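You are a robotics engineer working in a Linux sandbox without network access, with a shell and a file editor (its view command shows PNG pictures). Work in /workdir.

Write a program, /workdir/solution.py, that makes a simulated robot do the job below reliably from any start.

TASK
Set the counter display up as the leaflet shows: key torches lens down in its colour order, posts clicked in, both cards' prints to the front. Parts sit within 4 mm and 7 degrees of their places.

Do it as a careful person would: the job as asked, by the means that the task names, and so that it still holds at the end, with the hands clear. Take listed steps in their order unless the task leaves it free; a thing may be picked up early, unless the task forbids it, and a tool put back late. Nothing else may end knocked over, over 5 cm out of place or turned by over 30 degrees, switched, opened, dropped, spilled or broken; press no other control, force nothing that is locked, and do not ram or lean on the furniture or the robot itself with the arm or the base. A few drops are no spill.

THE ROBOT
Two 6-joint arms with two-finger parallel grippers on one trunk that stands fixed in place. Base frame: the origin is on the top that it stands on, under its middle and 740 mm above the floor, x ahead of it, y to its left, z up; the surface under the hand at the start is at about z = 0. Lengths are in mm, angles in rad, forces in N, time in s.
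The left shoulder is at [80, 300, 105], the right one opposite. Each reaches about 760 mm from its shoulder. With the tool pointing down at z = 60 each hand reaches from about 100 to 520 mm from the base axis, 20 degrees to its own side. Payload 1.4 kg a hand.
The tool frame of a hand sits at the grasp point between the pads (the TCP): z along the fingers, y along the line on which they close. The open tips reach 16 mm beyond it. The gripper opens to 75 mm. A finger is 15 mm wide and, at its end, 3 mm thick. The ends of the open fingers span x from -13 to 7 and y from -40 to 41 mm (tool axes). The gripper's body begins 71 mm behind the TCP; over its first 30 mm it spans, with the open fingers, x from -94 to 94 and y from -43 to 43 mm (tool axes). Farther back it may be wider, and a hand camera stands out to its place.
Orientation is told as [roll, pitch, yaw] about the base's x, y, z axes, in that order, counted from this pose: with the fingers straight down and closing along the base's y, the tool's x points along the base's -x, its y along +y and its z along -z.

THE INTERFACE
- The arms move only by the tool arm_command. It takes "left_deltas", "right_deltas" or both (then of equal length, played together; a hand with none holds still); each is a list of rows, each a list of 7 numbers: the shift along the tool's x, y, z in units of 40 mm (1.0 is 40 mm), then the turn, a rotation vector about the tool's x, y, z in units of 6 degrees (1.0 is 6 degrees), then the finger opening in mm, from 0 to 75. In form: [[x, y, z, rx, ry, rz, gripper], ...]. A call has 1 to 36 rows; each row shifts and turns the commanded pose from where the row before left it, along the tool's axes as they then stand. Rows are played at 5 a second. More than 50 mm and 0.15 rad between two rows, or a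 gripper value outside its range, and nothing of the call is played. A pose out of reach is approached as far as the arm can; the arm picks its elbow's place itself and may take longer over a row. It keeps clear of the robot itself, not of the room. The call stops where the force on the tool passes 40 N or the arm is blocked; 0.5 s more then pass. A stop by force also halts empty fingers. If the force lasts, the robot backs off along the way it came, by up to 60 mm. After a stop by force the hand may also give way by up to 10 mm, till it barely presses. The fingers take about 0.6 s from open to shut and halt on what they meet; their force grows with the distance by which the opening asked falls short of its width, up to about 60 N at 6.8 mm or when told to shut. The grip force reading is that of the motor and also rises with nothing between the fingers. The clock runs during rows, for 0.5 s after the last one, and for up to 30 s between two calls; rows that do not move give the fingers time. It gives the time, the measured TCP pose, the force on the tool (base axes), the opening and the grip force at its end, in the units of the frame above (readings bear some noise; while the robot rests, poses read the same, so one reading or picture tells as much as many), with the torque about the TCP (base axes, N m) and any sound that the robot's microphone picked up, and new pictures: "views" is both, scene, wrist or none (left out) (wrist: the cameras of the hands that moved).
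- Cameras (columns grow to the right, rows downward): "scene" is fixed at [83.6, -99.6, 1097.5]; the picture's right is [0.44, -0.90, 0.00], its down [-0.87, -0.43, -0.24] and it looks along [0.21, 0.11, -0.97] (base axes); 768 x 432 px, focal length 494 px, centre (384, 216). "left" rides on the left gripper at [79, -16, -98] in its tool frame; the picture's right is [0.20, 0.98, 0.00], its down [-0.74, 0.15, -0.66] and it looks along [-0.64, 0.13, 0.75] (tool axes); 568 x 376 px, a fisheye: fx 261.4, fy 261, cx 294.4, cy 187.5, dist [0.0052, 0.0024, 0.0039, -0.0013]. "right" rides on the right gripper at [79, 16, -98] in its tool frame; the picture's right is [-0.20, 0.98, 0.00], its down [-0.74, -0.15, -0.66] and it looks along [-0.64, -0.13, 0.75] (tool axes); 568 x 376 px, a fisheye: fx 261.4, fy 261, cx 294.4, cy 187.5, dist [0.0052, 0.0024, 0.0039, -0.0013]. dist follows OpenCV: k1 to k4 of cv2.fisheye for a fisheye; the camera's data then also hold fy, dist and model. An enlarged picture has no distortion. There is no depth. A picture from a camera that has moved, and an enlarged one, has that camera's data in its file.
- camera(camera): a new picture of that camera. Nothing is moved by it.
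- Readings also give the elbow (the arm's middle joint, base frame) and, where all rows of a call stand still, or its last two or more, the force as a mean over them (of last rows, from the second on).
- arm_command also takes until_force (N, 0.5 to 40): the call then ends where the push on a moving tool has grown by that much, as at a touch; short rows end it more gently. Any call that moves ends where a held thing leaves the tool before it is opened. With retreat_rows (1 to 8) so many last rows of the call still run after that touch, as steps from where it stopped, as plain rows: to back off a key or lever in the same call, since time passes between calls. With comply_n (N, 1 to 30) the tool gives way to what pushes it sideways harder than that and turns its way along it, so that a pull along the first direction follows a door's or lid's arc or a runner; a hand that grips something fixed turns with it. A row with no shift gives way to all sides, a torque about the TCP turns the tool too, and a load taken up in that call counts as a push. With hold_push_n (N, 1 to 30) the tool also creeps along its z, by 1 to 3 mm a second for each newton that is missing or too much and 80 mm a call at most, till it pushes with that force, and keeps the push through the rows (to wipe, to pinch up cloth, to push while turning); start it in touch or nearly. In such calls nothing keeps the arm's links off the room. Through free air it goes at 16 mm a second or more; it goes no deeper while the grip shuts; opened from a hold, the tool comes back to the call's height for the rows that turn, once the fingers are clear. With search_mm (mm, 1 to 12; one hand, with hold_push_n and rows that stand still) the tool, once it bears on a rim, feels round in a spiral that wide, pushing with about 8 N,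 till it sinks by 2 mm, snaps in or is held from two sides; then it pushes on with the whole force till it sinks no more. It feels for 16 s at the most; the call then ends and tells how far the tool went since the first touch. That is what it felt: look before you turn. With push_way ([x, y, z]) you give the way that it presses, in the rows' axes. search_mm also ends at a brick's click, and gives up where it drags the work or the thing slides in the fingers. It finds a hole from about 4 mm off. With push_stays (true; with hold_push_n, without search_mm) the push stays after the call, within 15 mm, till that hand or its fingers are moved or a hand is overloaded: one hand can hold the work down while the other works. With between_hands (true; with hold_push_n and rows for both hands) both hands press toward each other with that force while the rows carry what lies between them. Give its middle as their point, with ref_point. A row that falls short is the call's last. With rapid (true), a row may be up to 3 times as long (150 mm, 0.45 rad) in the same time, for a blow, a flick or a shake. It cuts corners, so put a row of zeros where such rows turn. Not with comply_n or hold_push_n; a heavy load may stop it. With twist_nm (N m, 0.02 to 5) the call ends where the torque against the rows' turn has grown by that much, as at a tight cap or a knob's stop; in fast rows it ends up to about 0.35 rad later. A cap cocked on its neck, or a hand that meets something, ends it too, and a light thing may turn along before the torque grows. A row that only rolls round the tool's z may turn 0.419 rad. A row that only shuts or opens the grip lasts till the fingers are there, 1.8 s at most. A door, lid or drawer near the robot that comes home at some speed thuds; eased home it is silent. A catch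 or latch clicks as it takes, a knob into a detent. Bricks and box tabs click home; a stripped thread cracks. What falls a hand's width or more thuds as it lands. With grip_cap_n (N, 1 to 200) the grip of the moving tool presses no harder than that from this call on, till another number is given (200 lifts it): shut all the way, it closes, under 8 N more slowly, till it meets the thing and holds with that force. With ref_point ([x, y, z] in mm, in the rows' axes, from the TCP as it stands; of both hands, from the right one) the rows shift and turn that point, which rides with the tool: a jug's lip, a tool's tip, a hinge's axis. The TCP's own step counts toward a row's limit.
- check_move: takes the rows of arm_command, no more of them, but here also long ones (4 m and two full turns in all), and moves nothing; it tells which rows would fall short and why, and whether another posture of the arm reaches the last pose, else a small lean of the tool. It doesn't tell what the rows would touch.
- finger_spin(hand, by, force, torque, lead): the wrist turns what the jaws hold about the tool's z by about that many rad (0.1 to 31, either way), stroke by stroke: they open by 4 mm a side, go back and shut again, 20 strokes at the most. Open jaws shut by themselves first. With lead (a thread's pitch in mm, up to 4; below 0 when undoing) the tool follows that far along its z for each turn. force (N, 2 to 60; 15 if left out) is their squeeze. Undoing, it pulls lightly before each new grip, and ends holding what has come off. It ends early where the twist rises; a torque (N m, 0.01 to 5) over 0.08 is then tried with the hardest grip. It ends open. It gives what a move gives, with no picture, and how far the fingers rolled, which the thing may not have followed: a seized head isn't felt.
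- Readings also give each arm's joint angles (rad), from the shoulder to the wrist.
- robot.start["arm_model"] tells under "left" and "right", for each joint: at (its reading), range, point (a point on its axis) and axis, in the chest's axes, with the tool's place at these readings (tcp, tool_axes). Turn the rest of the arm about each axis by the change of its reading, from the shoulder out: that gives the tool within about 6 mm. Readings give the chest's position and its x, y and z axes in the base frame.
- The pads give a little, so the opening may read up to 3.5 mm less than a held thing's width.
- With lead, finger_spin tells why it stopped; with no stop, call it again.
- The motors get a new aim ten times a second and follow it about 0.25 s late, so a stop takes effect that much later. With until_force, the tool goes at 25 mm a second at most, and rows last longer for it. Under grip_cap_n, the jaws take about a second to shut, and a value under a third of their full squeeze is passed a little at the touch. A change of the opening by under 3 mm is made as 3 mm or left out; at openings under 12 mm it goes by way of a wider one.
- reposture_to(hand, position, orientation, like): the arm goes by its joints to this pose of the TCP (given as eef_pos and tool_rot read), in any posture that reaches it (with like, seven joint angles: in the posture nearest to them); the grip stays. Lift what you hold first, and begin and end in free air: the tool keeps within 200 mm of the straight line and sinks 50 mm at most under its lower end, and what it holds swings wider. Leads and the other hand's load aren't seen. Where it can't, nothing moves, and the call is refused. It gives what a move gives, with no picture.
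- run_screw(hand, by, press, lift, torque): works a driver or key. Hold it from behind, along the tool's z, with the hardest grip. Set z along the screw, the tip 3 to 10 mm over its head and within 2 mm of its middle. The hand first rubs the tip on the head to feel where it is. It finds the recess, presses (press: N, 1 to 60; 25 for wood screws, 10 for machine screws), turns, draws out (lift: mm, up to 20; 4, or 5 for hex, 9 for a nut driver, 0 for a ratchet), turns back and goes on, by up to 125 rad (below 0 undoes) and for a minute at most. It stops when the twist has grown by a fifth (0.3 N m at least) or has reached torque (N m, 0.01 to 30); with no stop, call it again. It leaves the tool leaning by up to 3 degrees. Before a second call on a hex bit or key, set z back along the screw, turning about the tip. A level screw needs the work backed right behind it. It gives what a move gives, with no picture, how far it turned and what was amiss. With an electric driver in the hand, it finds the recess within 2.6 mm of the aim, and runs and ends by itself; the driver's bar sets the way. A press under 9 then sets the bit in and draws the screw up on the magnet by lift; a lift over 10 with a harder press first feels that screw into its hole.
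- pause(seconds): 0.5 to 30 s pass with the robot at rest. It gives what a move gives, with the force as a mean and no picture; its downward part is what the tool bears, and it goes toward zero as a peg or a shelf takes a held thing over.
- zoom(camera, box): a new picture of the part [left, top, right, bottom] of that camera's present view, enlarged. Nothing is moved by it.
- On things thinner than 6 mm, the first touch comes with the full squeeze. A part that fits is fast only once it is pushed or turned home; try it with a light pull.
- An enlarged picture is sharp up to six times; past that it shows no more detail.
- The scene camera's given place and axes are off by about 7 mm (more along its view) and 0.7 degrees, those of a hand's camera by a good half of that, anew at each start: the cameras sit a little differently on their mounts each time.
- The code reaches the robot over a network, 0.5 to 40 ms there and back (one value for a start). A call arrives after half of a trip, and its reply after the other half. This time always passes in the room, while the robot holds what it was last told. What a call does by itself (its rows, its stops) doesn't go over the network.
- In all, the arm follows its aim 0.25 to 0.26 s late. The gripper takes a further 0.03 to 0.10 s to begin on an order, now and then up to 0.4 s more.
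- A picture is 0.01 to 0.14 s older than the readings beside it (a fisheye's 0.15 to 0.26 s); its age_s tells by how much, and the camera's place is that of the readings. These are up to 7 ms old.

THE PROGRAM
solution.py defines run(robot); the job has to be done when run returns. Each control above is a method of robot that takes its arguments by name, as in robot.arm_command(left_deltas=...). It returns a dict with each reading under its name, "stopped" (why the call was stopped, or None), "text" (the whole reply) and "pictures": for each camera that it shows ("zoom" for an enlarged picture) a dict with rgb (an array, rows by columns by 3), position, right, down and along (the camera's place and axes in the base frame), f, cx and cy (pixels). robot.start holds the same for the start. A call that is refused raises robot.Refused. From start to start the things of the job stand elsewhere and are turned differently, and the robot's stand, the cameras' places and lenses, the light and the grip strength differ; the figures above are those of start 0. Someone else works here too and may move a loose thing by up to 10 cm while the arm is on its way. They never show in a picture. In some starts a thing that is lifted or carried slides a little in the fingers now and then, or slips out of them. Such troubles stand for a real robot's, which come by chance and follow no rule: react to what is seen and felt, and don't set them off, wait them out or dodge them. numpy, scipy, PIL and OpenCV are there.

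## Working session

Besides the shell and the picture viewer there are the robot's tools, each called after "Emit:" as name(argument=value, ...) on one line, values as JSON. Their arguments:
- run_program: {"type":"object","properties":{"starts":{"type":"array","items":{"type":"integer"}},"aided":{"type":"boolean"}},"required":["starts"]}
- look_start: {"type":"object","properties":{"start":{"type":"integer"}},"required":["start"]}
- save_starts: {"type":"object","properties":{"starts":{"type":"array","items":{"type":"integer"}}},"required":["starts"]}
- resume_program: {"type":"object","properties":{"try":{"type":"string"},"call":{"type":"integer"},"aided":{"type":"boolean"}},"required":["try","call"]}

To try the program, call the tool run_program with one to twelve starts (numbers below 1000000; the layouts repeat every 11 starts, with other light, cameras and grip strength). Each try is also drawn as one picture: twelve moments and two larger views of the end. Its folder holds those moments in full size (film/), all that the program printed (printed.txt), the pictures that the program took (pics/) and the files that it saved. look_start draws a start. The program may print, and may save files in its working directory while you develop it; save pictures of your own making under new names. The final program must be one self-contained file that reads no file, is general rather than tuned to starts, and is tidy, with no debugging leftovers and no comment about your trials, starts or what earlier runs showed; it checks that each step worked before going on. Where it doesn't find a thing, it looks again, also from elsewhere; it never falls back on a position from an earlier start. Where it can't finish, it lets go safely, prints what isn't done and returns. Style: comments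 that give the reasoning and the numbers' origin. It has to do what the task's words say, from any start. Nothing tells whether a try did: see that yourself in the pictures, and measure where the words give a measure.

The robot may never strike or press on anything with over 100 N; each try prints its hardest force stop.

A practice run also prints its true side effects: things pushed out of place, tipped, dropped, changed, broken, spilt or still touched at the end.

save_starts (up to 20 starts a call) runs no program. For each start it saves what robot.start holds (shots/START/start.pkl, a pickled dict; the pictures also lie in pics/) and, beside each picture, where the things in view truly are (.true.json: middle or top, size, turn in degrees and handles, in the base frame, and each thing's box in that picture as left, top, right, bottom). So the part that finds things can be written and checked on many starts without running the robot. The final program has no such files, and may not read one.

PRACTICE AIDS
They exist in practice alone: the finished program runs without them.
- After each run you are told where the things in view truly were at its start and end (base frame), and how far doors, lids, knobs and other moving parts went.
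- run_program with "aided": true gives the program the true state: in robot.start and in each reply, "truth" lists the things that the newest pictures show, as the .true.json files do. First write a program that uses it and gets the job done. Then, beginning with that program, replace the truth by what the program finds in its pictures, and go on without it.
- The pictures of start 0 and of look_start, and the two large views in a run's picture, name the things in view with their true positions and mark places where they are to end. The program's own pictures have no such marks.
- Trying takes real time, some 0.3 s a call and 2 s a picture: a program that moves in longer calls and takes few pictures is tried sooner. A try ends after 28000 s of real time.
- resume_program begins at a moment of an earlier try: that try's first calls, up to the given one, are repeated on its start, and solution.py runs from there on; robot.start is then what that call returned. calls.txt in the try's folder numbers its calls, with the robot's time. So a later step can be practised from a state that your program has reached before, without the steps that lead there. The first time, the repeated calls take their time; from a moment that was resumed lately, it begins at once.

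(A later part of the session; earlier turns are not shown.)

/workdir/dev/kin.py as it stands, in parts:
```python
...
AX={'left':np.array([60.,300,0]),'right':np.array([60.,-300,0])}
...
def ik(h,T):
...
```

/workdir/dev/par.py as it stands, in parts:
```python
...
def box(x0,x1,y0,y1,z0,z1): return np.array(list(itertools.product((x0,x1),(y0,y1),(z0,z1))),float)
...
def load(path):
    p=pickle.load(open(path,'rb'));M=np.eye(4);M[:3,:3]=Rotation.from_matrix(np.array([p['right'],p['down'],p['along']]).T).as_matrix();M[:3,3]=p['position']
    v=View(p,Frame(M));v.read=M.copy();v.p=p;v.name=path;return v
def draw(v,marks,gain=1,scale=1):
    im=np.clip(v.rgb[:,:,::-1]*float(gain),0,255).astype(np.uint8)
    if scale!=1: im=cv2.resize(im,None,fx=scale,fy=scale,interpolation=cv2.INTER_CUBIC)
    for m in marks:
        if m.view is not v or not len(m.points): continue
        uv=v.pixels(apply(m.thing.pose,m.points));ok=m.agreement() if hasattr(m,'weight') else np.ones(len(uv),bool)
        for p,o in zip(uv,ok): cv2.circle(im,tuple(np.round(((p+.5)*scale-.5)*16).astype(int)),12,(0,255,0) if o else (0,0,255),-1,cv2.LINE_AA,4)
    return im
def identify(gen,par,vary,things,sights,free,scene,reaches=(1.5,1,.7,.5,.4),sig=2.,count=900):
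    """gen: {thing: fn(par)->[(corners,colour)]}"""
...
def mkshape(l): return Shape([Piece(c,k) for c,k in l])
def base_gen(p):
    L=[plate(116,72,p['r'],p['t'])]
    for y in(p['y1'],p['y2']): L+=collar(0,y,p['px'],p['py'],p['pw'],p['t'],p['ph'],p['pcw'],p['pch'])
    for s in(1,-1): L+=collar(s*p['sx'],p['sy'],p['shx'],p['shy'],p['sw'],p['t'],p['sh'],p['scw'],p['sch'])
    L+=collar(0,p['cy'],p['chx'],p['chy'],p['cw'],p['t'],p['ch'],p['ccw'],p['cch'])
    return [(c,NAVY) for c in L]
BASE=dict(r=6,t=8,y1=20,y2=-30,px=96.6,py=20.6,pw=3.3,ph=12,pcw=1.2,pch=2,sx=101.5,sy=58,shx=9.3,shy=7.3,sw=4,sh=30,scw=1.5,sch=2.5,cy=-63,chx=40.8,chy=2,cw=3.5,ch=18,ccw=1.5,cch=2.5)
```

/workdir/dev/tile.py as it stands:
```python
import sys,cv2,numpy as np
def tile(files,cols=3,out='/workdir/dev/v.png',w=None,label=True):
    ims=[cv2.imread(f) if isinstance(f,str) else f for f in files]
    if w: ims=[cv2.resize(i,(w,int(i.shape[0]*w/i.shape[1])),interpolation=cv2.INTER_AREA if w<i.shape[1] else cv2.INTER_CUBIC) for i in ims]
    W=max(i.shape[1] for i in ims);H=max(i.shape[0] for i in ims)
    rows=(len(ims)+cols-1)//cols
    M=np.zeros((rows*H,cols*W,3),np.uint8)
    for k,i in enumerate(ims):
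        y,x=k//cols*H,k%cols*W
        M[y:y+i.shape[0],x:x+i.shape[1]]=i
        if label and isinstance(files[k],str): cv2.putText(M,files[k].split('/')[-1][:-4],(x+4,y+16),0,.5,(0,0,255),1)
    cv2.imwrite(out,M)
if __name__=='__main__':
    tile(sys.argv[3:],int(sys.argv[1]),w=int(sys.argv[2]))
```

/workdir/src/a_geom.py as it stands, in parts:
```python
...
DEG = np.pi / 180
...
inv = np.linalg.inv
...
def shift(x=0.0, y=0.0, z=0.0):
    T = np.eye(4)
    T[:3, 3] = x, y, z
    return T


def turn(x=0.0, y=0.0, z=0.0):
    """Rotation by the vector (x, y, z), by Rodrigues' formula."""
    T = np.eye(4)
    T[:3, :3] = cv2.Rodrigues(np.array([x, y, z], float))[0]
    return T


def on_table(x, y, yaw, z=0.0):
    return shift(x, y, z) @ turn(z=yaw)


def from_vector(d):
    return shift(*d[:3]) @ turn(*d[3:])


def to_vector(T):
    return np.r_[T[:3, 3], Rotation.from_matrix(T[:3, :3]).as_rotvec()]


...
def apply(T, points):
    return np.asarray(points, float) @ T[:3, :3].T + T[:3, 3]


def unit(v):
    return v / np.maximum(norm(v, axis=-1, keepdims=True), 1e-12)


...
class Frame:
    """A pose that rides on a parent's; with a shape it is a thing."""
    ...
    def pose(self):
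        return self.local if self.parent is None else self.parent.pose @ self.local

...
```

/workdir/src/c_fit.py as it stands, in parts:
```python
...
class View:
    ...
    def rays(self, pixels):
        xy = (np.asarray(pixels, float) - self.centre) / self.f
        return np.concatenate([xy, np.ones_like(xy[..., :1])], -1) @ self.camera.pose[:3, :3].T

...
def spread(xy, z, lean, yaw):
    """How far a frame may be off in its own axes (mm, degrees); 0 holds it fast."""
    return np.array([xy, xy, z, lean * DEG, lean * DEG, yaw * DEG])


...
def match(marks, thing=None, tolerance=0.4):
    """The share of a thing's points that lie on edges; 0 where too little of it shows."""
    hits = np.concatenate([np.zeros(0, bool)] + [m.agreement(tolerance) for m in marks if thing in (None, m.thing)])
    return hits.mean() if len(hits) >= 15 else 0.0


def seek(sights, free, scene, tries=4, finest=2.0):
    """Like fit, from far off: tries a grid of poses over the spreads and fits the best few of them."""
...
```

Emit:
run_program(starts=[0])

```text
start 0: the program ran to its end; ended at 192 s after 168 calls; force stops 0; side effects: none; picture: runs/006_start0/film.png
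truly, at the start (base frame, mm): display base middle [355.0, -84.0, 15.0], turned 93.0 degrees; low step middle [602.0, -240.0, 12.0], turned 94.0 degrees; key torch middle [373.0, 182.0, 11.0], turned 66.0 degrees; key torch middle [186.0, 28.0, 11.0], turned 61.0 degrees; key torch middle [480.0, 201.0, 11.0], turned 98.0 degrees; key torch middle [259.0, 244.0, 11.0], turned 87.0 degrees; tall step middle [206.0, -347.0, 24.0], turned -81.0 degrees; key torch middle [262.0, 103.0, 11.0], turned 89.0 degrees; key torch middle [394.0, 289.0, 11.0], turned 69.0 degrees; key torch middle [233.0, 332.0, 11.0], turned 88.0 degrees; key torch middle [408.0, 95.0, 11.0], turned 95.0 degrees; post cap middle [479.0, -34.0, 8.0], turned -23.0 degrees; post cap middle [181.0, 134.0, 8.0], turned -72.0 degrees; header card middle [466.0, -356.0, 36.0], turned -82.0 degrees; price card middle [415.0, -363.0, 23.0], turned -82.0 degrees; display post middle [401.0, -264.0, 84.0], turned -82.0 degrees
truly, at the end (base frame, mm): display base middle [355.0, -84.0, 15.0], turned 93.0 degrees; low step middle [602.0, -240.0, 12.0], turned 94.0 degrees; key torch middle [373.0, 182.0, 11.0], turned 66.0 degrees; key torch middle [186.0, 28.0, 11.0], turned 61.0 degrees; key torch middle [480.0, 201.0, 11.0], turned 98.0 degrees; key torch middle [259.0, 244.0, 11.0], turned 87.0 degrees; tall step middle [206.0, -347.0, 24.0], turned -81.0 degrees; key torch middle [262.0, 103.0, 11.0], turned 89.0 degrees; key torch middle [394.0, 289.0, 11.0], turned 69.0 degrees; key torch middle [233.0, 332.0, 11.0], turned 88.0 degrees; key torch middle [408.0, 95.0, 11.0], turned 95.0 degrees; post cap middle [479.0, -34.0, 8.0], turned -23.0 degrees; post cap middle [181.0, 134.0, 8.0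], turned -72.0 degrees; header card middle [466.0, -356.0, 36.0], turned -82.0 degrees; price card middle [415.0, -363.0, 23.0], turned -82.0 degrees; display post middle [401.0, -264.0, 84.0], turned -82.0 degrees
 -0.01] F [0.3, -0.7, -0.2] w 75.0 0.1
zoom l19 [208, 35, 420, 248] 576.5 224.4 418.7
 166.2 None pos [318.0, -13.1, 87.9] err [-2.9  -1.33  2.17] [-0.13 -0.29 -0.38] F [-1.0, 0.5, 0.0] w 75.0 0.0
zoom l20 [110, 0, 444, 213] 300.9 325.8 432.0
 168.2 None pos [379.0, -42.2, 163.0] err [-1.5   1.97  3.49] [-0.07 -0.38 -0.2 ] F [-1.1, 1.1, -1.0] w 75.0 0.1
zoom l21 [231, 0, 485, 217] 393.9 118.4 478.1
 172.4 None pos [301.7, 419.4, 147.1] err [ 1.7 -0.6 -2.9] [-0.13 -0.38  0.36] F [0.0, -0.1, 0.1] w 75.0 0.0
 173.3 None pos [301.7, 419.4, 147.1] err [ 1.7 -0.6 -2.9] [-0.13 -0.38  0.36] F [1.4, 0.4, 0.3] w 75.0 0.0
 174.2 None pos [301.7, 419.4, 147.1] err [ 1.7 -0.6 -2.9] [-0.13 -0.38  0.36] F [1.5, 0.7, 0.8] w 75.0 0.1
 175.4 None pos [301.5, 419.7, 146.9] err [ 1.5 -0.3 -3.1] [-0.23 -0.44 -0.1 ] F [0.3, 0.2, 1.0] w 49.9 0.0
 176.3 None pos [301.5, 419.7, 146.9] err [ 1.5 -0.3 -3.1] [-0.23 -0.44 -0.1 ] F [0.7, 0.4, 0.5] w 49.9 0.1
 177.5 None pos [301.3, 419.9, 146.9] err [ 1.3 -0.1 -3.1] [-0.23 -0.44  0.02] F [1.8, 0.4, 0.7] w 25.1 0.0
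 178.5 None pos [301.3, 419.9, 146.9] err [ 1.3 -0.1 -3.1] [-0.23 -0.44  0.02] F [1.2, 0.8, 0.9] w 25.1 0.1
 179.6 None pos [301.3, 420.1, 147.1] err [ 1.3  0.1 -2.9] [-0.23 -0.44  0.13] F [2.2, 0.6, 0.3] w 0.0 46.4
 180.6 None pos [301.3, 420.1, 147.1] err [ 1.3  0.1 -2.9] [-0.23 -0.44  0.13] F [0.8, -0.6, 0.5] w 0.0 45.7
 183.6 None pos [177.3, -539.6, 149.6] err [-2.7  0.4 -0.4] [0.15 0.2  0.01] F [-0.6, -0.1, 0.1] w 75.0 0.1
 184.5 None pos [177.3, -539.6, 149.6] err [-2.7  0.4 -0.4] [0.15 0.2  0.01] F [-0.2, 0.1, -0.8] w 75.0 0.0
 185.4 None pos [177.3, -539.6, 149.6] err [-2.7  0.4 -0.4] [0.15 0.2  0.01] F [-0.2, -0.5, -0.7] w 75.0 0.0
 186.6 None pos [177.3, -539.6, 149.6] err [-2.7  0.4 -0.4] [0.1  0.18 0.12] F [-0.7, 0.9, -0.2] w 49.9 0.1
 187.5 None pos [177.3, -539.6, 149.6] err [-2.7  0.4 -0.4] [0.15 0.2  0.01] F [-0.7, 0.9, -0.2] w 49.9 0.0
 188.7 None pos [177.5, -539.5, 149.6] err [-2.5  0.5 -0.4] [0.05 0.28 0.12] F [-0.8, 0.3, -0.7] w 25.1 0.1
 189.6 None pos [177.5, -539.5, 149.6] err [-2.5  0.5 -0.4] [0.05 0.28 0.12] F [-0.4, 0.8, -0.6] w 25.1 0.1
 190.8 None pos [177.5, -539.6, 149.7] err [-2.5  0.4 -0.3] [0.05 0.28 0.12] F [0.0, 0.5, -0.1] w 0.0 45.7
 191.7 None pos [177.5, -539.6, 149.7] err [-2.5  0.4 -0.3] [0.05 0.28 0.12] F [-0.1, 2.2, -0.4] w 0.0 46.2
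[-50, -50, 300, 200] -50 is not a number from 0 to 568
[200, -100, 400, 100] -100 is not a number from 0 to 376
[280, 150, 300, 170] 2118.9 319.8 508.4
```

```bash
cd /workdir; cat > dev/id2.py <<'E'
import sys;sys.path.insert(0,'/workdir/dev')
from par import *
from tile import tile
d='/workdir/runs/006_start0/'
ims=[]
for n in('fr75','fr0','fl25'):
    v=load(d+n+'.pkl');im=cv2.resize(np.clip(v.rgb[:,:,::-1]*2.2,0,255).astype(np.uint8),None,fx=1.4,fy=1.4,interpolation=cv2.INTER_CUBIC);ims.append(im);print(v.f,v.centre)
v=load('/workdir/runs/005_start0/g4.pkl');ims.append(cv2.resize(np.clip(v.rgb[:,:,::-1]*2.2,0,255).astype(np.uint8),None,fx=1.4,fy=1.4))
tile(ims,2)
E
python3 dev/id2.py
```

```text
260.0 [281.8 186.5]
260.0 [281.8 186.5]
260.0 [281.8 186.5]
```

View /workdir/dev/v.png

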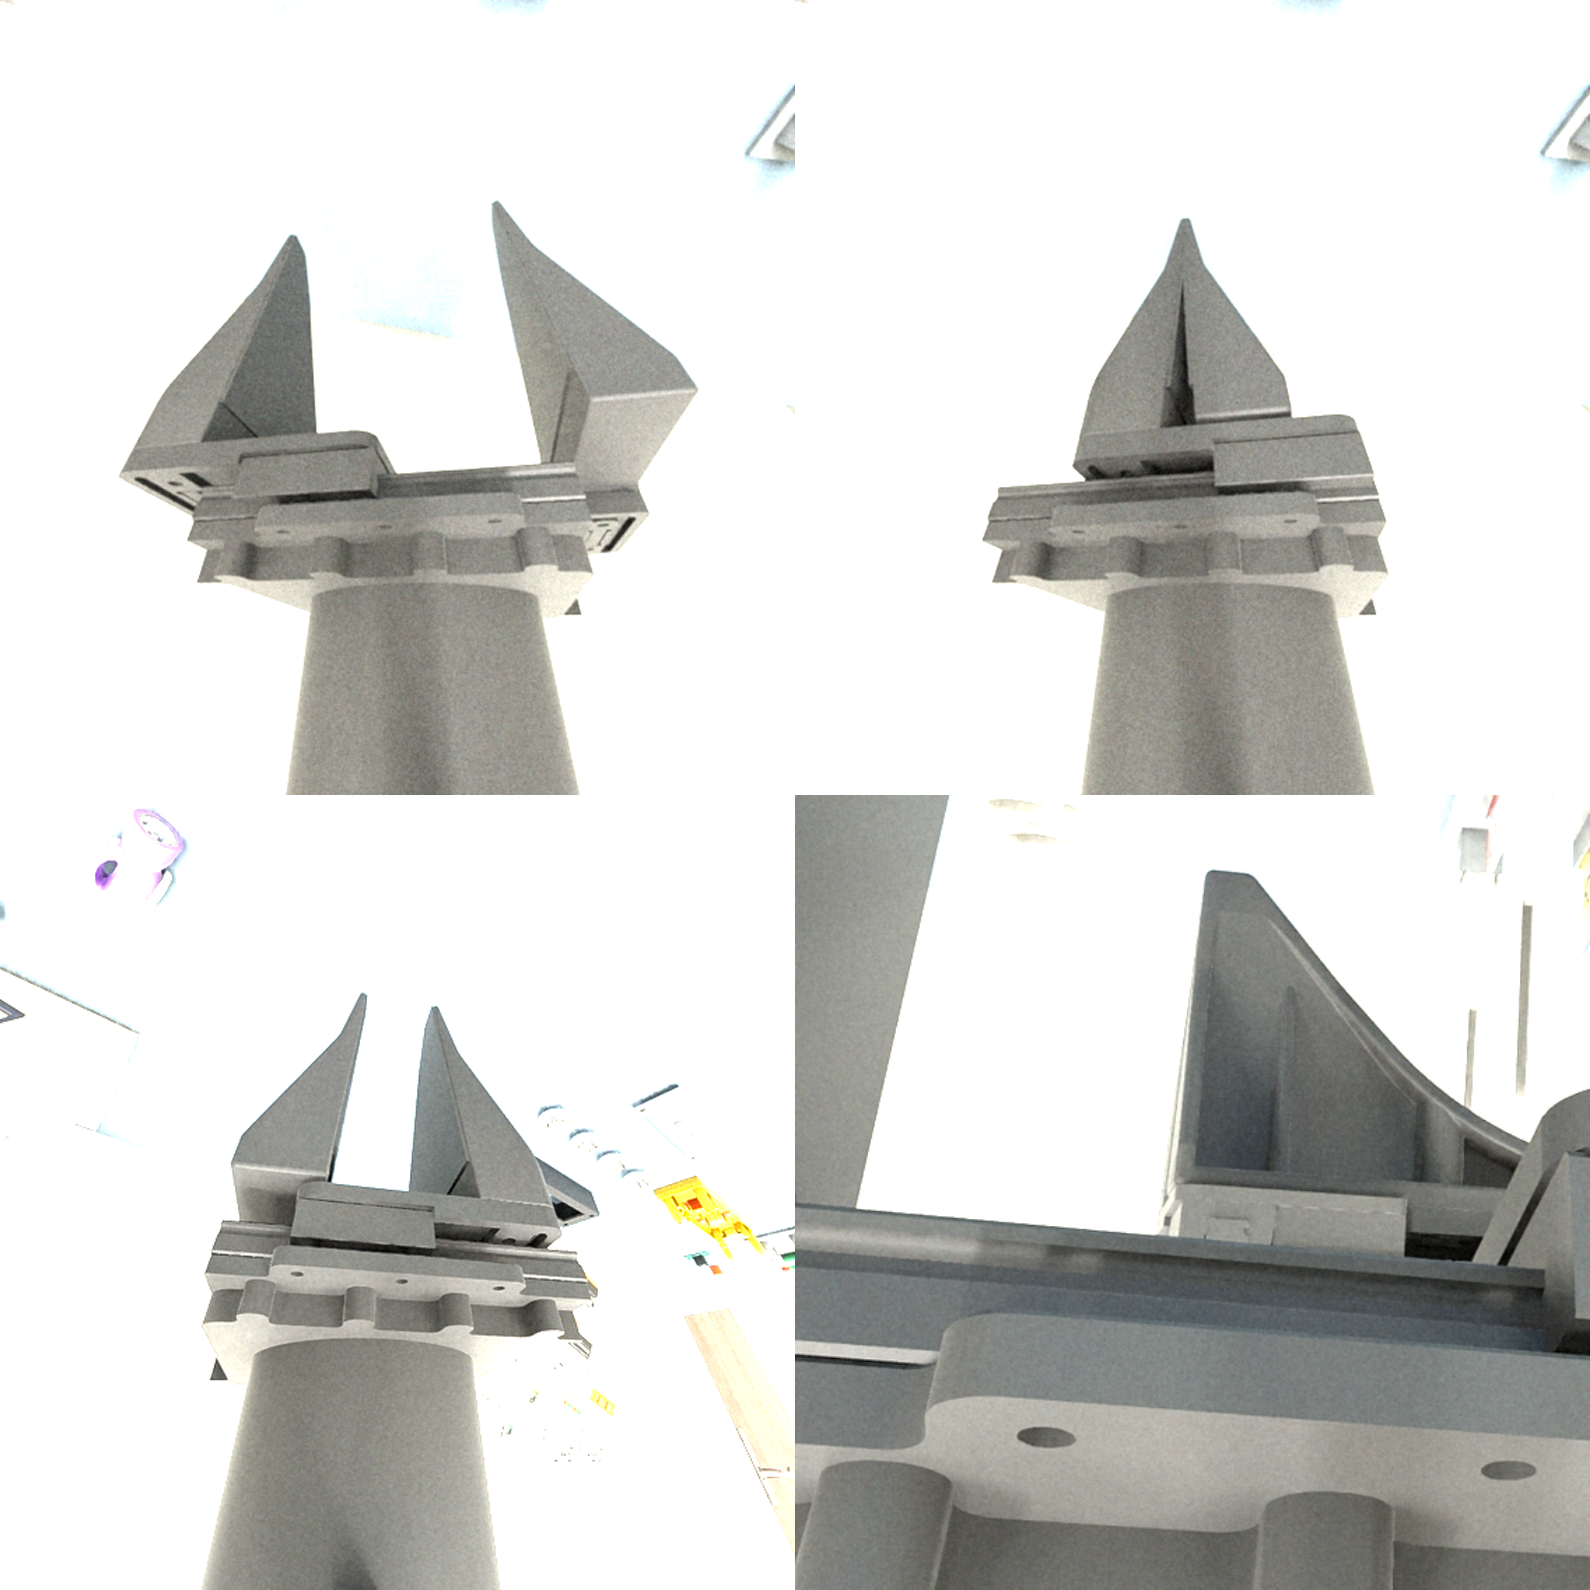

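```bash
cd /workdir; cat >> dev/par.py <<'E'
def readpose(r,h):
    T=np.eye(4);T[:3,:3]=Rotation.from_euler('xyz',r[h+'_tool_rot']).as_matrix()@np.diag([-1.,1,-1]);T[:3,3]=r[h+'_eef_pos'];return T
E
cat > dev/id2.py <<'E'
import sys;sys.path.insert(0,'/workdir/dev')
from par import *
d='/workdir/runs/006_start0/'
v=load(d+'fr75.pkl');M=inv(readpose(v.p['read'],'right'))@v.read;print(np.round(M,4).tolist());v.camera.local=M
w=load(d+'fl75.pkl');print(np.round(inv(readpose(w.p['read'],'left'))@w.read,4).tolist())
def tri(a,b,s):
    r=[unit(v.rays((np.array(p)+.5)/1.4-.5)) for p in(a,b)];o=[M[:3,3]-[0,s*37.5,0],M[:3,3]]
    A=sum(np.eye(3)-np.outer(x,x) for x in r);B=sum((np.eye(3)-np.outer(x,x))@y for x,y in zip(r,o));return np.linalg.solve(A,B)
for n,a,b,s in[('tip',(496,202),(391,218),1),('knee',(531,245),(410,268),1),('sh',(675,353),(490,377),1),('ob',(697,389),(496,415),1),('ib',(590,397),(400,420),1),('tip-',(293,236),(389,219),-1),('knee-',(260,288),(369,267),-1),('sh-',(166,390),(297,385),-1),('b-',(135,447),(287,437),-1),('ib-',(202,441),(367,428),-1),('c-',(121,473),(278,466),-1)]: print(n,tri(a,b,s))
for s in range(11):
    D=pickle.load(open(f'/workdir/shots/{s}/start.pkl','rb'));p=D['pictures']['right'];M=np.eye(4);M[:3,:3]=np.array([p['right'],p['down'],p['along']]).T;M[:3,3]=p['position'];M=inv(readpose(D,'right'))@M;print(s,M[:3,3],np.round(M[:3,2],3).tolist())
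E
python3 dev/id2.py
```

```text
[[-0.2015, -0.7385, -0.6434, 78.3821], [0.9795, -0.1522, -0.132, 17.1238], [-0.0004, -0.6568, 0.754, -97.5217], [0.0, 0.0, 0.0, 1.0]]
[[0.2031, -0.7387, -0.6427, 78.1414], [0.9792, 0.1537, 0.1328, -16.4063], [0.0006, -0.6563, 0.7545, -98.5111], [0.0, 0.0, 0.0, 1.0]]
tip [ 4.81  0.71 12.46]
knee [  2.2    6.3  -11.55]
sh [  4.83  23.14 -54.01]
ob [  4.83  22.67 -62.21]
ib [  5.99   3.31 -62.1 ]
tip- [ 4.07 -0.24 13.58]
knee- [  3.74  -6.41 -11.91]
sh- [  1.47 -24.01 -47.43]
b- [  4.3  -21.99 -62.59]
ib- [  5.94  -3.62 -63.25]
c- [  3.39 -23.07 -67.86]
0 [ 77.8   16.43 -97.6 ] [-0.644, -0.132, 0.754]
1 [ 79.38  15.59 -98.13] [-0.643, -0.134, 0.754]
2 [ 77.46  15.61 -97.69] [-0.642, -0.134, 0.755]
3 [ 79.3   15.44 -97.59] [-0.644, -0.132, 0.753]
4 [ 79.31  15.73 -97.87] [-0.643, -0.134, 0.754]
5 [ 79.36  15.81 -97.64] [-0.643, -0.133, 0.754]
6 [ 79.55  15.1  -97.79] [-0.641, -0.132, 0.756]
7 [ 77.83  17.25 -97.67] [-0.643, -0.133, 0.754]
8 [ 77.68  17.16 -97.5 ] [-0.641, -0.132, 0.756]
9 [ 78.78  15.49 -98.06] [-0.642, -0.133, 0.755]
10 [ 79.3   16.54 -97.64] [-0.643, -0.133, 0.754]
```

```bash
cd /workdir; cat >> dev/par.py <<'E'
FING=dict(z0=13,z1=-11.5,z2=-35,z3=-54,z4=-62.3,f0=5,f1=5.3,f2=5.5,f3=5.8,f4=6,b0=-4,b1=-21,b2=-43,b3=-68,b4=-85,i0=0,i1=0.1,i2=1.5,i3=2.8,i4=3.4,o0=1.3,o1=6.4,o2=15.4,o3=23,o4=22.7,j2=0.2,j3=0.5,j4=.5)
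def finger_gen(p,s):
    lev=lambda k:[(x,s*y,p[f'z{k}']) for x,y in((p[f'f{k}'],p[f'i{k}']),(p[f'f{k}'],p[f'o{k}']),(p[f'b{k}'],p[f'i{k}']),(p[f'b{k}'],p[f'o{k}']))]
    return [(lev(k)+lev(k+1),BLACK) for k in range(4)]
CAM={'right':np.array([[-0.2015,-0.7385,-0.6434,78.7],[0.9795,-0.1522,-0.132,16.1],[-0.0004,-0.6568,0.754,-97.7],[0,0,0,1]])}
CAM['right'][:3,:3]=Rotation.from_matrix(CAM['right'][:3,:3]).as_matrix()
CAM['left']=np.diag([1.,-1,1,1])@CAM['right']@np.diag([-1.,1,1,1])
E
cat > dev/id2.py <<'E'
import sys;sys.path.insert(0,'/workdir/dev')
from par import *
from tile import tile
import par as PP
d='/workdir/runs/006_start0/'
gen={};S=[];free={};V={}
# put each case far apart so that they don't hide each other
k=0
root={h:Frame(np.eye(4)) for h in CAM}
cam={h:Frame(CAM[h].copy(),root[h]) for h in CAM}
for h in CAM: root[h].local=shift(0,0,300)@np.diag([-1.,1,-1,1]);free[cam[h]]=spread(2,2,.4,.4)
scenes={}
def add(v,tool,g):
    fs=[]
    for s in(1,-1):
        f=Frame(shift(y=s*g/2),tool,mkshape(finger_gen(FING,s)));gen[f]=(lambda p,s=s:finger_gen(p,s));fs.append(f);S.append((v,f))
    scenes[v]=fs
for h in CAM:
    for g in(75,50,25,0):
        v=V[h[0]+str(g)]=load(d+f'f{h[0]}{g}.pkl');v.camera=cam[h];add(v,root[h],v.p['read'][h+'_gripper_width'])
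M0=PP.Marks
class MM(M0):
    def __init__(s,v,t,scene,o=False,c=350):
        M0.__init__(s,v,t,scenes[v],o,min(c,250))
        if v.name.endswith(('g4.pkl','g3.pkl')):
            k=s.border&(s.points[:,2]>-56)
        else: k=s.points[:,2]>-61.5
        for a in('contrast','border','points','across','depth','edges','t'): setattr(s,a,getattr(s,a)[k])
PP.Marks=MM
own=list(S)
for n in('g3','g4'):
    v=V[n]=load(f'/workdir/runs/005_start0/{n}.pkl');t=Frame(readpose(v.p['read'],'right'));add(v,t,0)
    m=seek(S[-2:],{t:spread(15,15,2,2)},[]);print(n,match(m));free[t]=spread(5,5,1.5,1.5)
par,m=identify(gen,FING,[k for k in FING if k not in('i0','z2') and k[0]!='j'],[],S,free,[],(3,2,1.5,1,1,.7,.5),sig=3)
for h in CAM: print(h,to_vector(inv(CAM[h])@cam[h].local)*[1,1,1,57,57,57],cam[h].local[:3,3])
tile([draw(V[n],m,1.6,1.3)[:600] for n in('r75','l25','g3','g4')],2)
E
python3 dev/id2.py
```

```text
g3 0.8403361344537815
g4 0.6630434782608695
z0=15.37(0.40) z1=-11.81(0.50) z3=-52.51(0.40) z4=-60.95(0.35) f0=6.35(0.81) f1=7.01(0.79) f2=7.54(0.79) f3=5.95(0.80) f4=6.92(0.81) b0=-4.83(0.84) b1=-27.55(0.86) b2=-47.59(0.87) b3=-72.62(1.24) b4=-81.99(1.21) i1=0.42(0.07) i2=1.79(0.07) i3=3.98(0.09) i4=3.73(0.10) o0=2.63(0.13) o1=7.04(0.14) o2=16.16(0.17) o3=24.64(0.14) o4=24.70(0.11)
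right [ 0.42 -1.51 -2.54  0.36  0.12 -0.4 ] [ 81.37  17.08 -98.63]
left [-0.54  3.61 -5.43  0.16  0.02 -0.14] [  79.42  -16.8  -104.16]
```

View /workdir/dev/v.png

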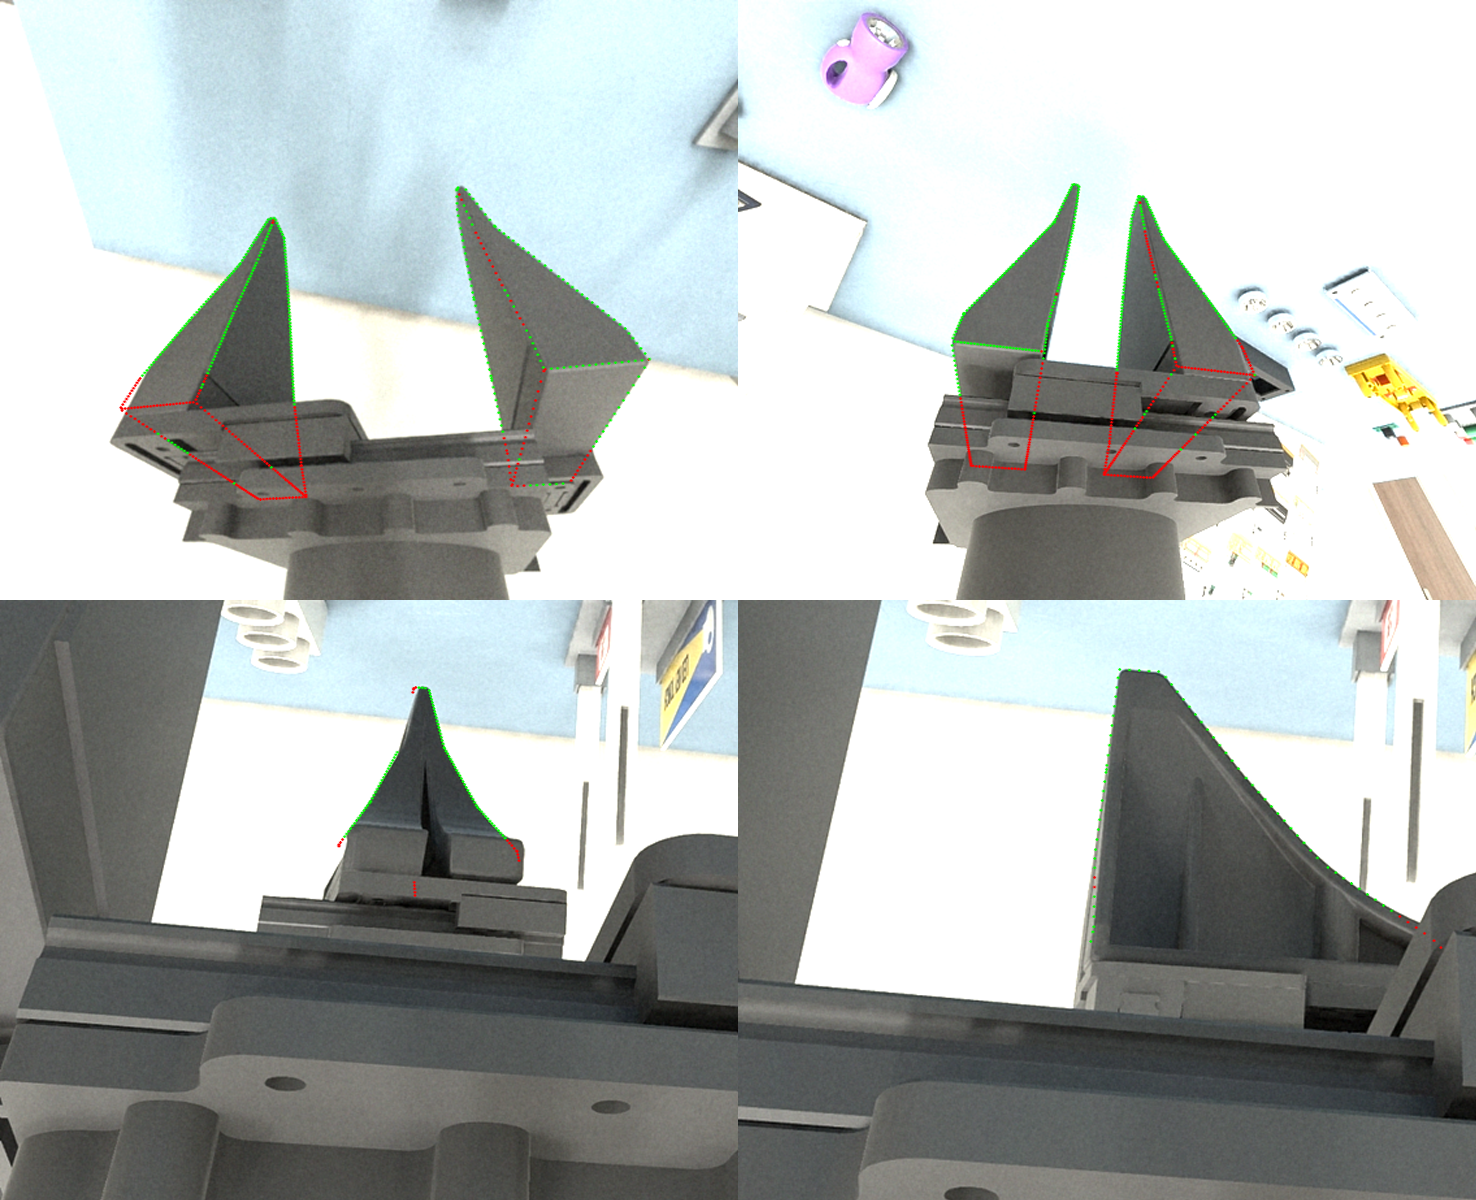

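```bash
cd /workdir; cat >> dev/par.py <<'E'
FING.update(z0=15.7,z1=-11.5,z2=-35,z3=-52.2,z4=-60.7,f0=6.6,f1=7,f2=7.2,f3=7,f4=7,b0=-4.8,b1=-27.5,b2=-47.6,b3=-72.6,b4=-82,i0=0,i1=.4,i2=1.8,i3=3.6,i4=3.7,o0=2.5,o1=7.0,o2=16.2,o3=24.6,o4=24.7)
BASE.update(r=8,t=10,y1=21,y2=-29,px=96.6,py=20.6,pw=3.15,ph=14.5,pcw=1.2,pch=1.3,sx=100,sy=59,shx=9.25,shy=7.25,sw=3.6,sh=30,scw=1.5,sch=1.5,cy=-63.1,chx=40.6,chy=2,cw=3.7,ch=19.5,ccw=1.5,cch=1.5)
FSH=[mkshape(finger_gen(FING,s)) for s in(1,-1)]
PALM=mkshape([(box(-94,5,-45,45,-100,-62),BLACK)])
def hand(v,h,cam=None):
    """re-parent the view's camera to a tool frame; returns tool, occluders"""
    r=v.p['read'];tool=Frame(readpose(r,h));v.camera=Frame(CAM[h].copy() if cam is None else cam.copy(),tool);g=r[h+'_gripper_width'];v.tool=tool;v.toolread=tool.local.copy()
    v.occ=[Frame(shift(y=s*g/2),tool,sh) for s,sh in zip((1,-1),FSH)]+[Frame(np.eye(4),tool,PALM)];return tool,v.occ
_M=Marks
class Marks(_M):
    def __init__(s,v,t,scene,o=False,c=350): _M.__init__(s,v,t,list(scene)+getattr(v,'occ',[]),o,c)
CAM0={'right':CAM['right']@from_vector([0.42,-1.51,-2.54,.36*DEG,.12*DEG,-.4*DEG]),'left':CAM['left']@from_vector([-0.54,3.61,-5.43,.16*DEG,0.02*DEG,-.14*DEG])}
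E
cat > dev/id3.py <<'E'
import sys,glob;sys.path.insert(0,'/workdir/dev')
from par import *
from tile import tile
d='/workdir/runs/006_start0/'
base=Frame(on_table(355,-84,93*DEG),shape=mkshape(base_gen(BASE)))
V={}
for f in sorted(glob.glob(d+'[rbl][0-9][0-9].pkl')):
    n=f[-7:-4];h='left' if n[0]=='l' else 'right';v=V[n]=load(f);hand(v,h,CAM0[h])
    m=seek([(v,base)],{v.camera:spread(4,4,2.5,2.5)},[base],6);v.m=match(m)
    v.tool.local=v.camera.pose@inv(CAM0[h]);v.camera.local=CAM0[h].copy()
print([(n,round(v.m,2)) for n,v in V.items() if v.m<.85])
G=[v for n,v in V.items() if v.m>.75]
par,m=identify({base:base_gen},BASE,[k for k in BASE if k!='sh'],[base],[(v,base) for v in G],{v.tool:spread(5,5,1,1) for v in G},[base],(1,.7,.5),count=500)
out={}
for n,v in V.items():
    e=to_vector(inv(v.toolread)@v.tool.local)*[1,1,1,57.3,57.3,57.3];h='left' if n[0]=='l' else 'right'
    if n[0]=='b' or int(n[1:])%4==0:print(n,round(match([k for k in m if k.view is v]),2),e,np.array(v.p['read'][h+'_joint angles']))
    if v in G: out[n]=(v.toolread,v.tool.local,v.p['read'][h+'_joint angles'],v.camera.pose)
pickle.dump(out,open('dev/err0.pkl','wb'))
E
time python3 dev/id3.py
```

```text
[('l04', np.float64(0.73)), ('l05', np.float64(0.84)), ('l07', np.float64(0.83)), ('l10', np.float64(0.83)), ('l12', np.float64(0.83)), ('l14', np.float64(0.79)), ('l15', np.float64(0.84)), ('l17', np.float64(0.8)), ('l19', np.float64(0.83)), ('l21', np.float64(0.82)), ('r00', np.float64(0.83)), ('r01', np.float64(0.78)), ('r02', np.float64(0.83)), ('r03', np.float64(0.83)), ('r04', np.float64(0.81)), ('r05', np.float64(0.79)), ('r06', np.float64(0.81)), ('r07', np.float64(0.84)), ('r09', np.float64(0.82)), ('r10', np.float64(0.83)), ('r11', np.float64(0.84)), ('r12', np.float64(0.82)), ('r13',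 np.float64(0.8)), ('r14', np.float64(0.82)), ('r15', np.float64(0.83)), ('r16', np.float64(0.83)), ('r17', np.float64(0.84)), ('r18', np.float64(0.83)), ('r20', np.float64(0.81)), ('r21', np.float64(0.85)), ('r22', np.float64(0.83)), ('r23', np.float64(0.76)), ('r24', np.float64(0.75)), ('r25', np.float64(0.75))]
r=6.02(0.13) t=9.74(0.04) y1=20.85(0.02) y2=-29.15(0.03) px=96.69(0.02) py=20.66(0.01) pw=3.19(0.02) ph=14.64(0.04) pcw=1.23(0.02) pch=1.60(0.03) sx=100.13(0.03) sy=59.07(0.02) shx=9.21(0.02) shy=7.23(0.02) sw=3.62(0.02) scw=1.48(0.02) sch=1.82(0.05) cy=-63.31(0.05) chx=40.21(0.08) chy=1.78(0.04) cw=3.98(0.05) ch=19.34(0.07) ccw=0.96(0.07) cch=1.32(0.07)
b00 0.91 [ 3.11 -5.95 -0.15  2.47  2.32  0.53] [0.62 0.31 0.   1.48 1.27 1.57 0.  ]
b01 0.91 [ 3.12 -7.21  0.07  2.36  2.28  0.72] [0.61 0.31 0.   1.47 1.27 1.57 0.  ]
b02 0.91 [ 3.37 -6.92  0.13  2.44  2.32  0.65] [0.61 0.32 0.   1.47 1.27 1.57 0.  ]
b03 0.91 [ 3.13 -6.22  0.03  2.42  2.27  0.55] [0.61 0.31 0.   1.47 1.27 1.57 0.  ]
b04 0.91 [ 3.26 -6.27  0.09  2.42  2.35  0.55] [0.61 0.31 0.   1.47 1.27 1.57 0.  ]
b05 0.91 [ 3.29 -6.38  0.05  2.45  2.31  0.54] [ 0.61  0.32  0.    1.46  1.28  1.57 -0.  ]
b06 0.92 [ 3.32 -7.36  0.3   2.41  2.25  0.71] [0.62 0.32 0.   1.47 1.28 1.57 0.  ]
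b07 0.92 [ 3.   -6.33 -0.03  2.44  2.32  0.57] [0.61 0.31 0.   1.47 1.26 1.57 0.  ]
b08 0.91 [ 3.16 -6.14  0.01  2.35  2.35  0.6 ] [0.61 0.31 0.   1.47 1.27 1.56 0.  ]
b09 0.92 [ 3.16 -6.31  0.06  2.47  2.28  0.54] [ 0.61  0.31  0.    1.47  1.28  1.58 -0.  ]
b10 0.91 [ 3.28 -6.21  0.24  2.38  2.31  0.55] [ 0.61  0.31  0.    1.47  1.27  1.57 -0.01]
b11 0.92 [ 3.2  -6.6   0.21  2.46  2.31  0.6 ] [0.61 0.31 0.   1.48 1.27 1.57 0.  ]
l00 0.86 [-2.98 -3.51 -2.57 -1.19  0.69 -2.52] [ 0.63  0.22  0.    1.51  0.93  1.04 -1.63]
l04 0.0 [-1.92 -0.7  -0.14  1.28 -1.24 -3.72] [ 1.23  0.75  0.    0.82  1.14  2.13 -0.92]
l08 0.84 [ 1.21 -8.14 -5.05 -0.75 -1.43 -3.24] [0.91 0.22 0.   1.25 1.15 1.89 0.04]
l12 0.84 [ 4.34 -3.23  1.17  0.22 -1.55 -2.54] [0.73 0.38 0.   1.49 1.09 1.31 0.88]
l16 0.88 [ 3.58 -0.49 -0.73  0.8  -1.21 -2.38] [0.68 0.44 0.   1.58 0.75 1.3  1.28]
l20 0.84 [ 4.64  0.51 -4.67  1.23 -0.29 -2.78] [0.84 0.06 0.   2.04 0.53 1.72 1.78]
r00 0.85 [-5.87 -5.41  4.38  3.26 -1.55  0.63] [ 0.52 -0.07  0.    1.83  0.98  1.48  1.38]
r04 0.86 [-4.26 -6.54  1.93  3.67 -0.67  0.82] [0.68 0.29 0.   1.33 1.43 1.46 1.  ]
r08 0.85 [-0.91 -7.33  5.    2.58  0.03 -0.74] [ 0.72 -0.23  0.    2.16  0.69  2.04  0.83]
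r12 0.85 [-0.33 -7.71  1.92  3.49  0.95  1.31] [ 0.53 -0.02  0.    1.52  1.28  1.25  0.61]
r16 0.86 [ 3.22 -8.98  3.71  2.94  1.52 -0.45] [1.12 0.32 0.   1.48 1.29 2.07 0.25]
r20 0.79 [ 4.52 -2.62  1.59  2.37  2.81  1.24] [ 0.52  0.31  0.    1.14  1.44  1.28 -0.16]
r24 0.0 [ 7.44  3.56  3.57 -1.76  2.47 -0.56] [ 1.09  0.8   0.    0.91  1.44  2.06 -1.42]
real	0m24.376s
user	0m35.105s
sys	0m0.481s
```

```bash
cd /workdir; cat > dev/id4.py <<'E'
import sys;sys.path.insert(0,'/workdir/dev')
from par import *
import ex
from scipy.optimize import least_squares
E=pickle.load(open('dev/err0.pkl','rb'))
def chain(q):
    F=[];T=turn(z=q[0]);F.append((T.copy(),2))
    T=T@shift(20,0,105)@turn(y=q[1]);F.append((T.copy(),1))
    T=T@shift(0,0,264)@turn(y=q[2]-np.pi/2);F.append((T.copy(),1))
    T=T@shift(245,0,60)@turn(y=q[3]-np.pi/2);F.append((T.copy(),1))
    T=T@shift(0,0,-74)@turn(x=q[4]);F.append((T.copy(),0))
    T=T@turn(z=q[5]);F.append((T.copy(),2))
    return F,T@shift(-44,0,-166.3)@np.diag([-1.,1,-1,1])
def grav(q):
    F,T=chain(q);ms=[(1,apply(F[1][0],[0,0,130]),1.5),(2,apply(F[2][0],[120,0,50]),1.),(3,apply(F[3][0],[20,0,-50]),.45),(4,apply(F[4][0],[0,0,-30]),.4),(5,apply(F[5][0],[0,0,-85]),.7)]
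    return np.array([sum(np.cross(c-F[j][0][:3,3],[0,0,-9.81*m])@F[j][0][:3,F[j][1]] for k,c,m in ms if k>=j) for j in range(6)])/1000
for h,keys in(('right','rb'),('left','l')):
    D=[e for n,e in E.items() if n[0] in keys and (n[0]!='b' or n=='b03')]
    Q=[ex.ik(h,e[0]) for e in D];G=[grav(q) for q in Q]
    print(h,'ik vs joint reading',np.abs(np.array([np.abs(q[1:4])-np.abs(np.array(e[2])[[1,3,4]]) for q,e in zip(Q,D)])).max(0)*57.3)
    def model(p,q,g,mode):
        qq=q+p[:6]*DEG+p[6:12]*DEG*g
        if mode>=2: qq=qq+p[24:30]*DEG*np.sin(q)+p[30:36]*DEG*np.cos(q)
        return shift(*ex.AX[h])@from_vector(np.r_[p[18:21],p[21:24]*DEG])@chain(qq)[1]@from_vector(np.r_[p[12:15],p[15:18]*DEG])
    for mode,sg in((0,[3]*6+[1e-3]*6+[1]*3+[.4]*3+[1,1,.3,.02,.02,.4]+[1e-3]*12),(1,[3]*6+[1]*6+[1]*3+[.4]*3+[1,1,.3,.02,.02,.4]+[1e-3]*12),(1,[3]*6+[1]*6+[3]*3+[1]*3+[3,3,3,1,1,1]+[1e-3]*12),(2,[3]*6+[1]*6+[1]*3+[.4]*3+[1,1,.3,.02,.02,.4]+[2]*12)):
        sg=np.array(sg,float)
        def res(p): return np.array([to_vector(inv(model(p,q,g,mode))@e[1])*[1,1,1,57.3,57.3,57.3] for q,g,e in zip(Q,G,D)])
        r=least_squares(lambda p:np.r_[(res(p)*[2,2,2,8,8,8]).ravel(),p/sg],np.zeros(36),loss='soft_l1')
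        print(mode,'rms',res(r.x).std(0),'off',r.x[:6],'sag',r.x[6:12],'tool',r.x[12:18],'base',r.x[18:24],r.x[24:] if mode==2 else '')
E
python3 dev/id4.py
```

```text
right ik vs joint reading [0.13 0.28 0.14]
0 rms [0.63 0.85 0.56 0.21 0.17 0.14] off [ 0.49  0.21  0.23  2.17 -2.04 -1.13] sag [ 0. -0.  0.  0.  0. -0.] tool [-0.06  0.42 -0.55  0.3  -0.08 -0.03] base [ 7.78 -0.53 -0.36 -0.1  -0.03  0.01] 
1 rms [0.52 0.77 0.46 0.18 0.15 0.11] off [ 0.55 -0.03 -0.15  2.1  -1.99 -1.2 ] sag [0.   0.03 0.06 0.43 0.27 0.  ] tool [-0.06  0.38  0.34  0.3  -0.07 -0.02] base [ 8.44 -0.79 -0.19 -0.12 -0.14  0.01] 
1 rms [0.38 0.6  0.32 0.15 0.12 0.09] off [ 0.6  -0.09  0.2   2.45 -1.56 -1.27] sag [-0.    0.03 -0.04  0.54  0.43  0.  ] tool [-0.36  0.06 -0.21  0.29 -0.09  0.13] base [11.21 -1.98 -2.31 -0.41 -0.55  0.07] 
2 rms [0.55 0.7  0.47 0.18 0.11 0.13] off [-0.32 -0.88 -0.5   1.44 -1.05 -1.05] sag [ 0.    0.09 -0.05  0.46 -0.43  0.  ] tool [-0.3   0.27  0.45  0.25 -0.14 -0.01] base [ 6.93 -1.28 -0.3  -0.02 -0.03 -0.01] [ 0.37 -0.36  0.52  0.79 -0.51  0.07  1.    0.91 -0.38  0.24 -1.16 -0.22]
left ik vs joint reading [0.1  0.09 0.15]
0 rms [0.64 0.76 0.62 0.12 0.13 0.16] off [ 0.15  0.25  0.04 -1.52  0.44  2.71] sag [-0.  0.  0.  0.  0. -0.] tool [ 0.01 -0.39 -1.76 -0.18 -0.14  0.01] base [-10.36   0.89  -0.08   0.16  -0.17   0.  ] 
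1 rms [0.65 0.59 0.61 0.09 0.11 0.17] off [ 0.14  0.07 -2.   -1.4   0.41  2.71] sag [ 0.    0.04  0.33  0.1   0.51 -0.  ] tool [ 0.05 -0.24 -0.57 -0.19 -0.12 -0.01] base [-10.23   0.89  -0.01   0.03  -0.29   0.02] 
1 rms [0.67 0.41 0.29 0.06 0.09 0.15] off [ 0.1   0.04 -0.21 -1.55 -0.04  2.77] sag [0.   0.04 0.04 0.3  0.56 0.  ] tool [-0.03 -0.06 -0.33 -0.22 -0.1  -0.23] base [-7.69  2.28 -0.27  0.33 -0.79  0.01] 
2 rms [0.69 0.6  0.68 0.09 0.12 0.17] off [ 0.81 -0.53 -1.88 -1.3   0.13  2.67] sag [-0.   -0.01  0.39  0.03  0.47 -0.  ] tool [ 0.18 -0.22 -0.05 -0.18 -0.1  -0.01] base [-9.95  0.11 -0.    0.03 -0.11  0.02] [ 0.81  0.49 -0.29 -0.09  0.13 -0.11 -0.19  0.44  0.11  0.18  0.45  0.09]
```

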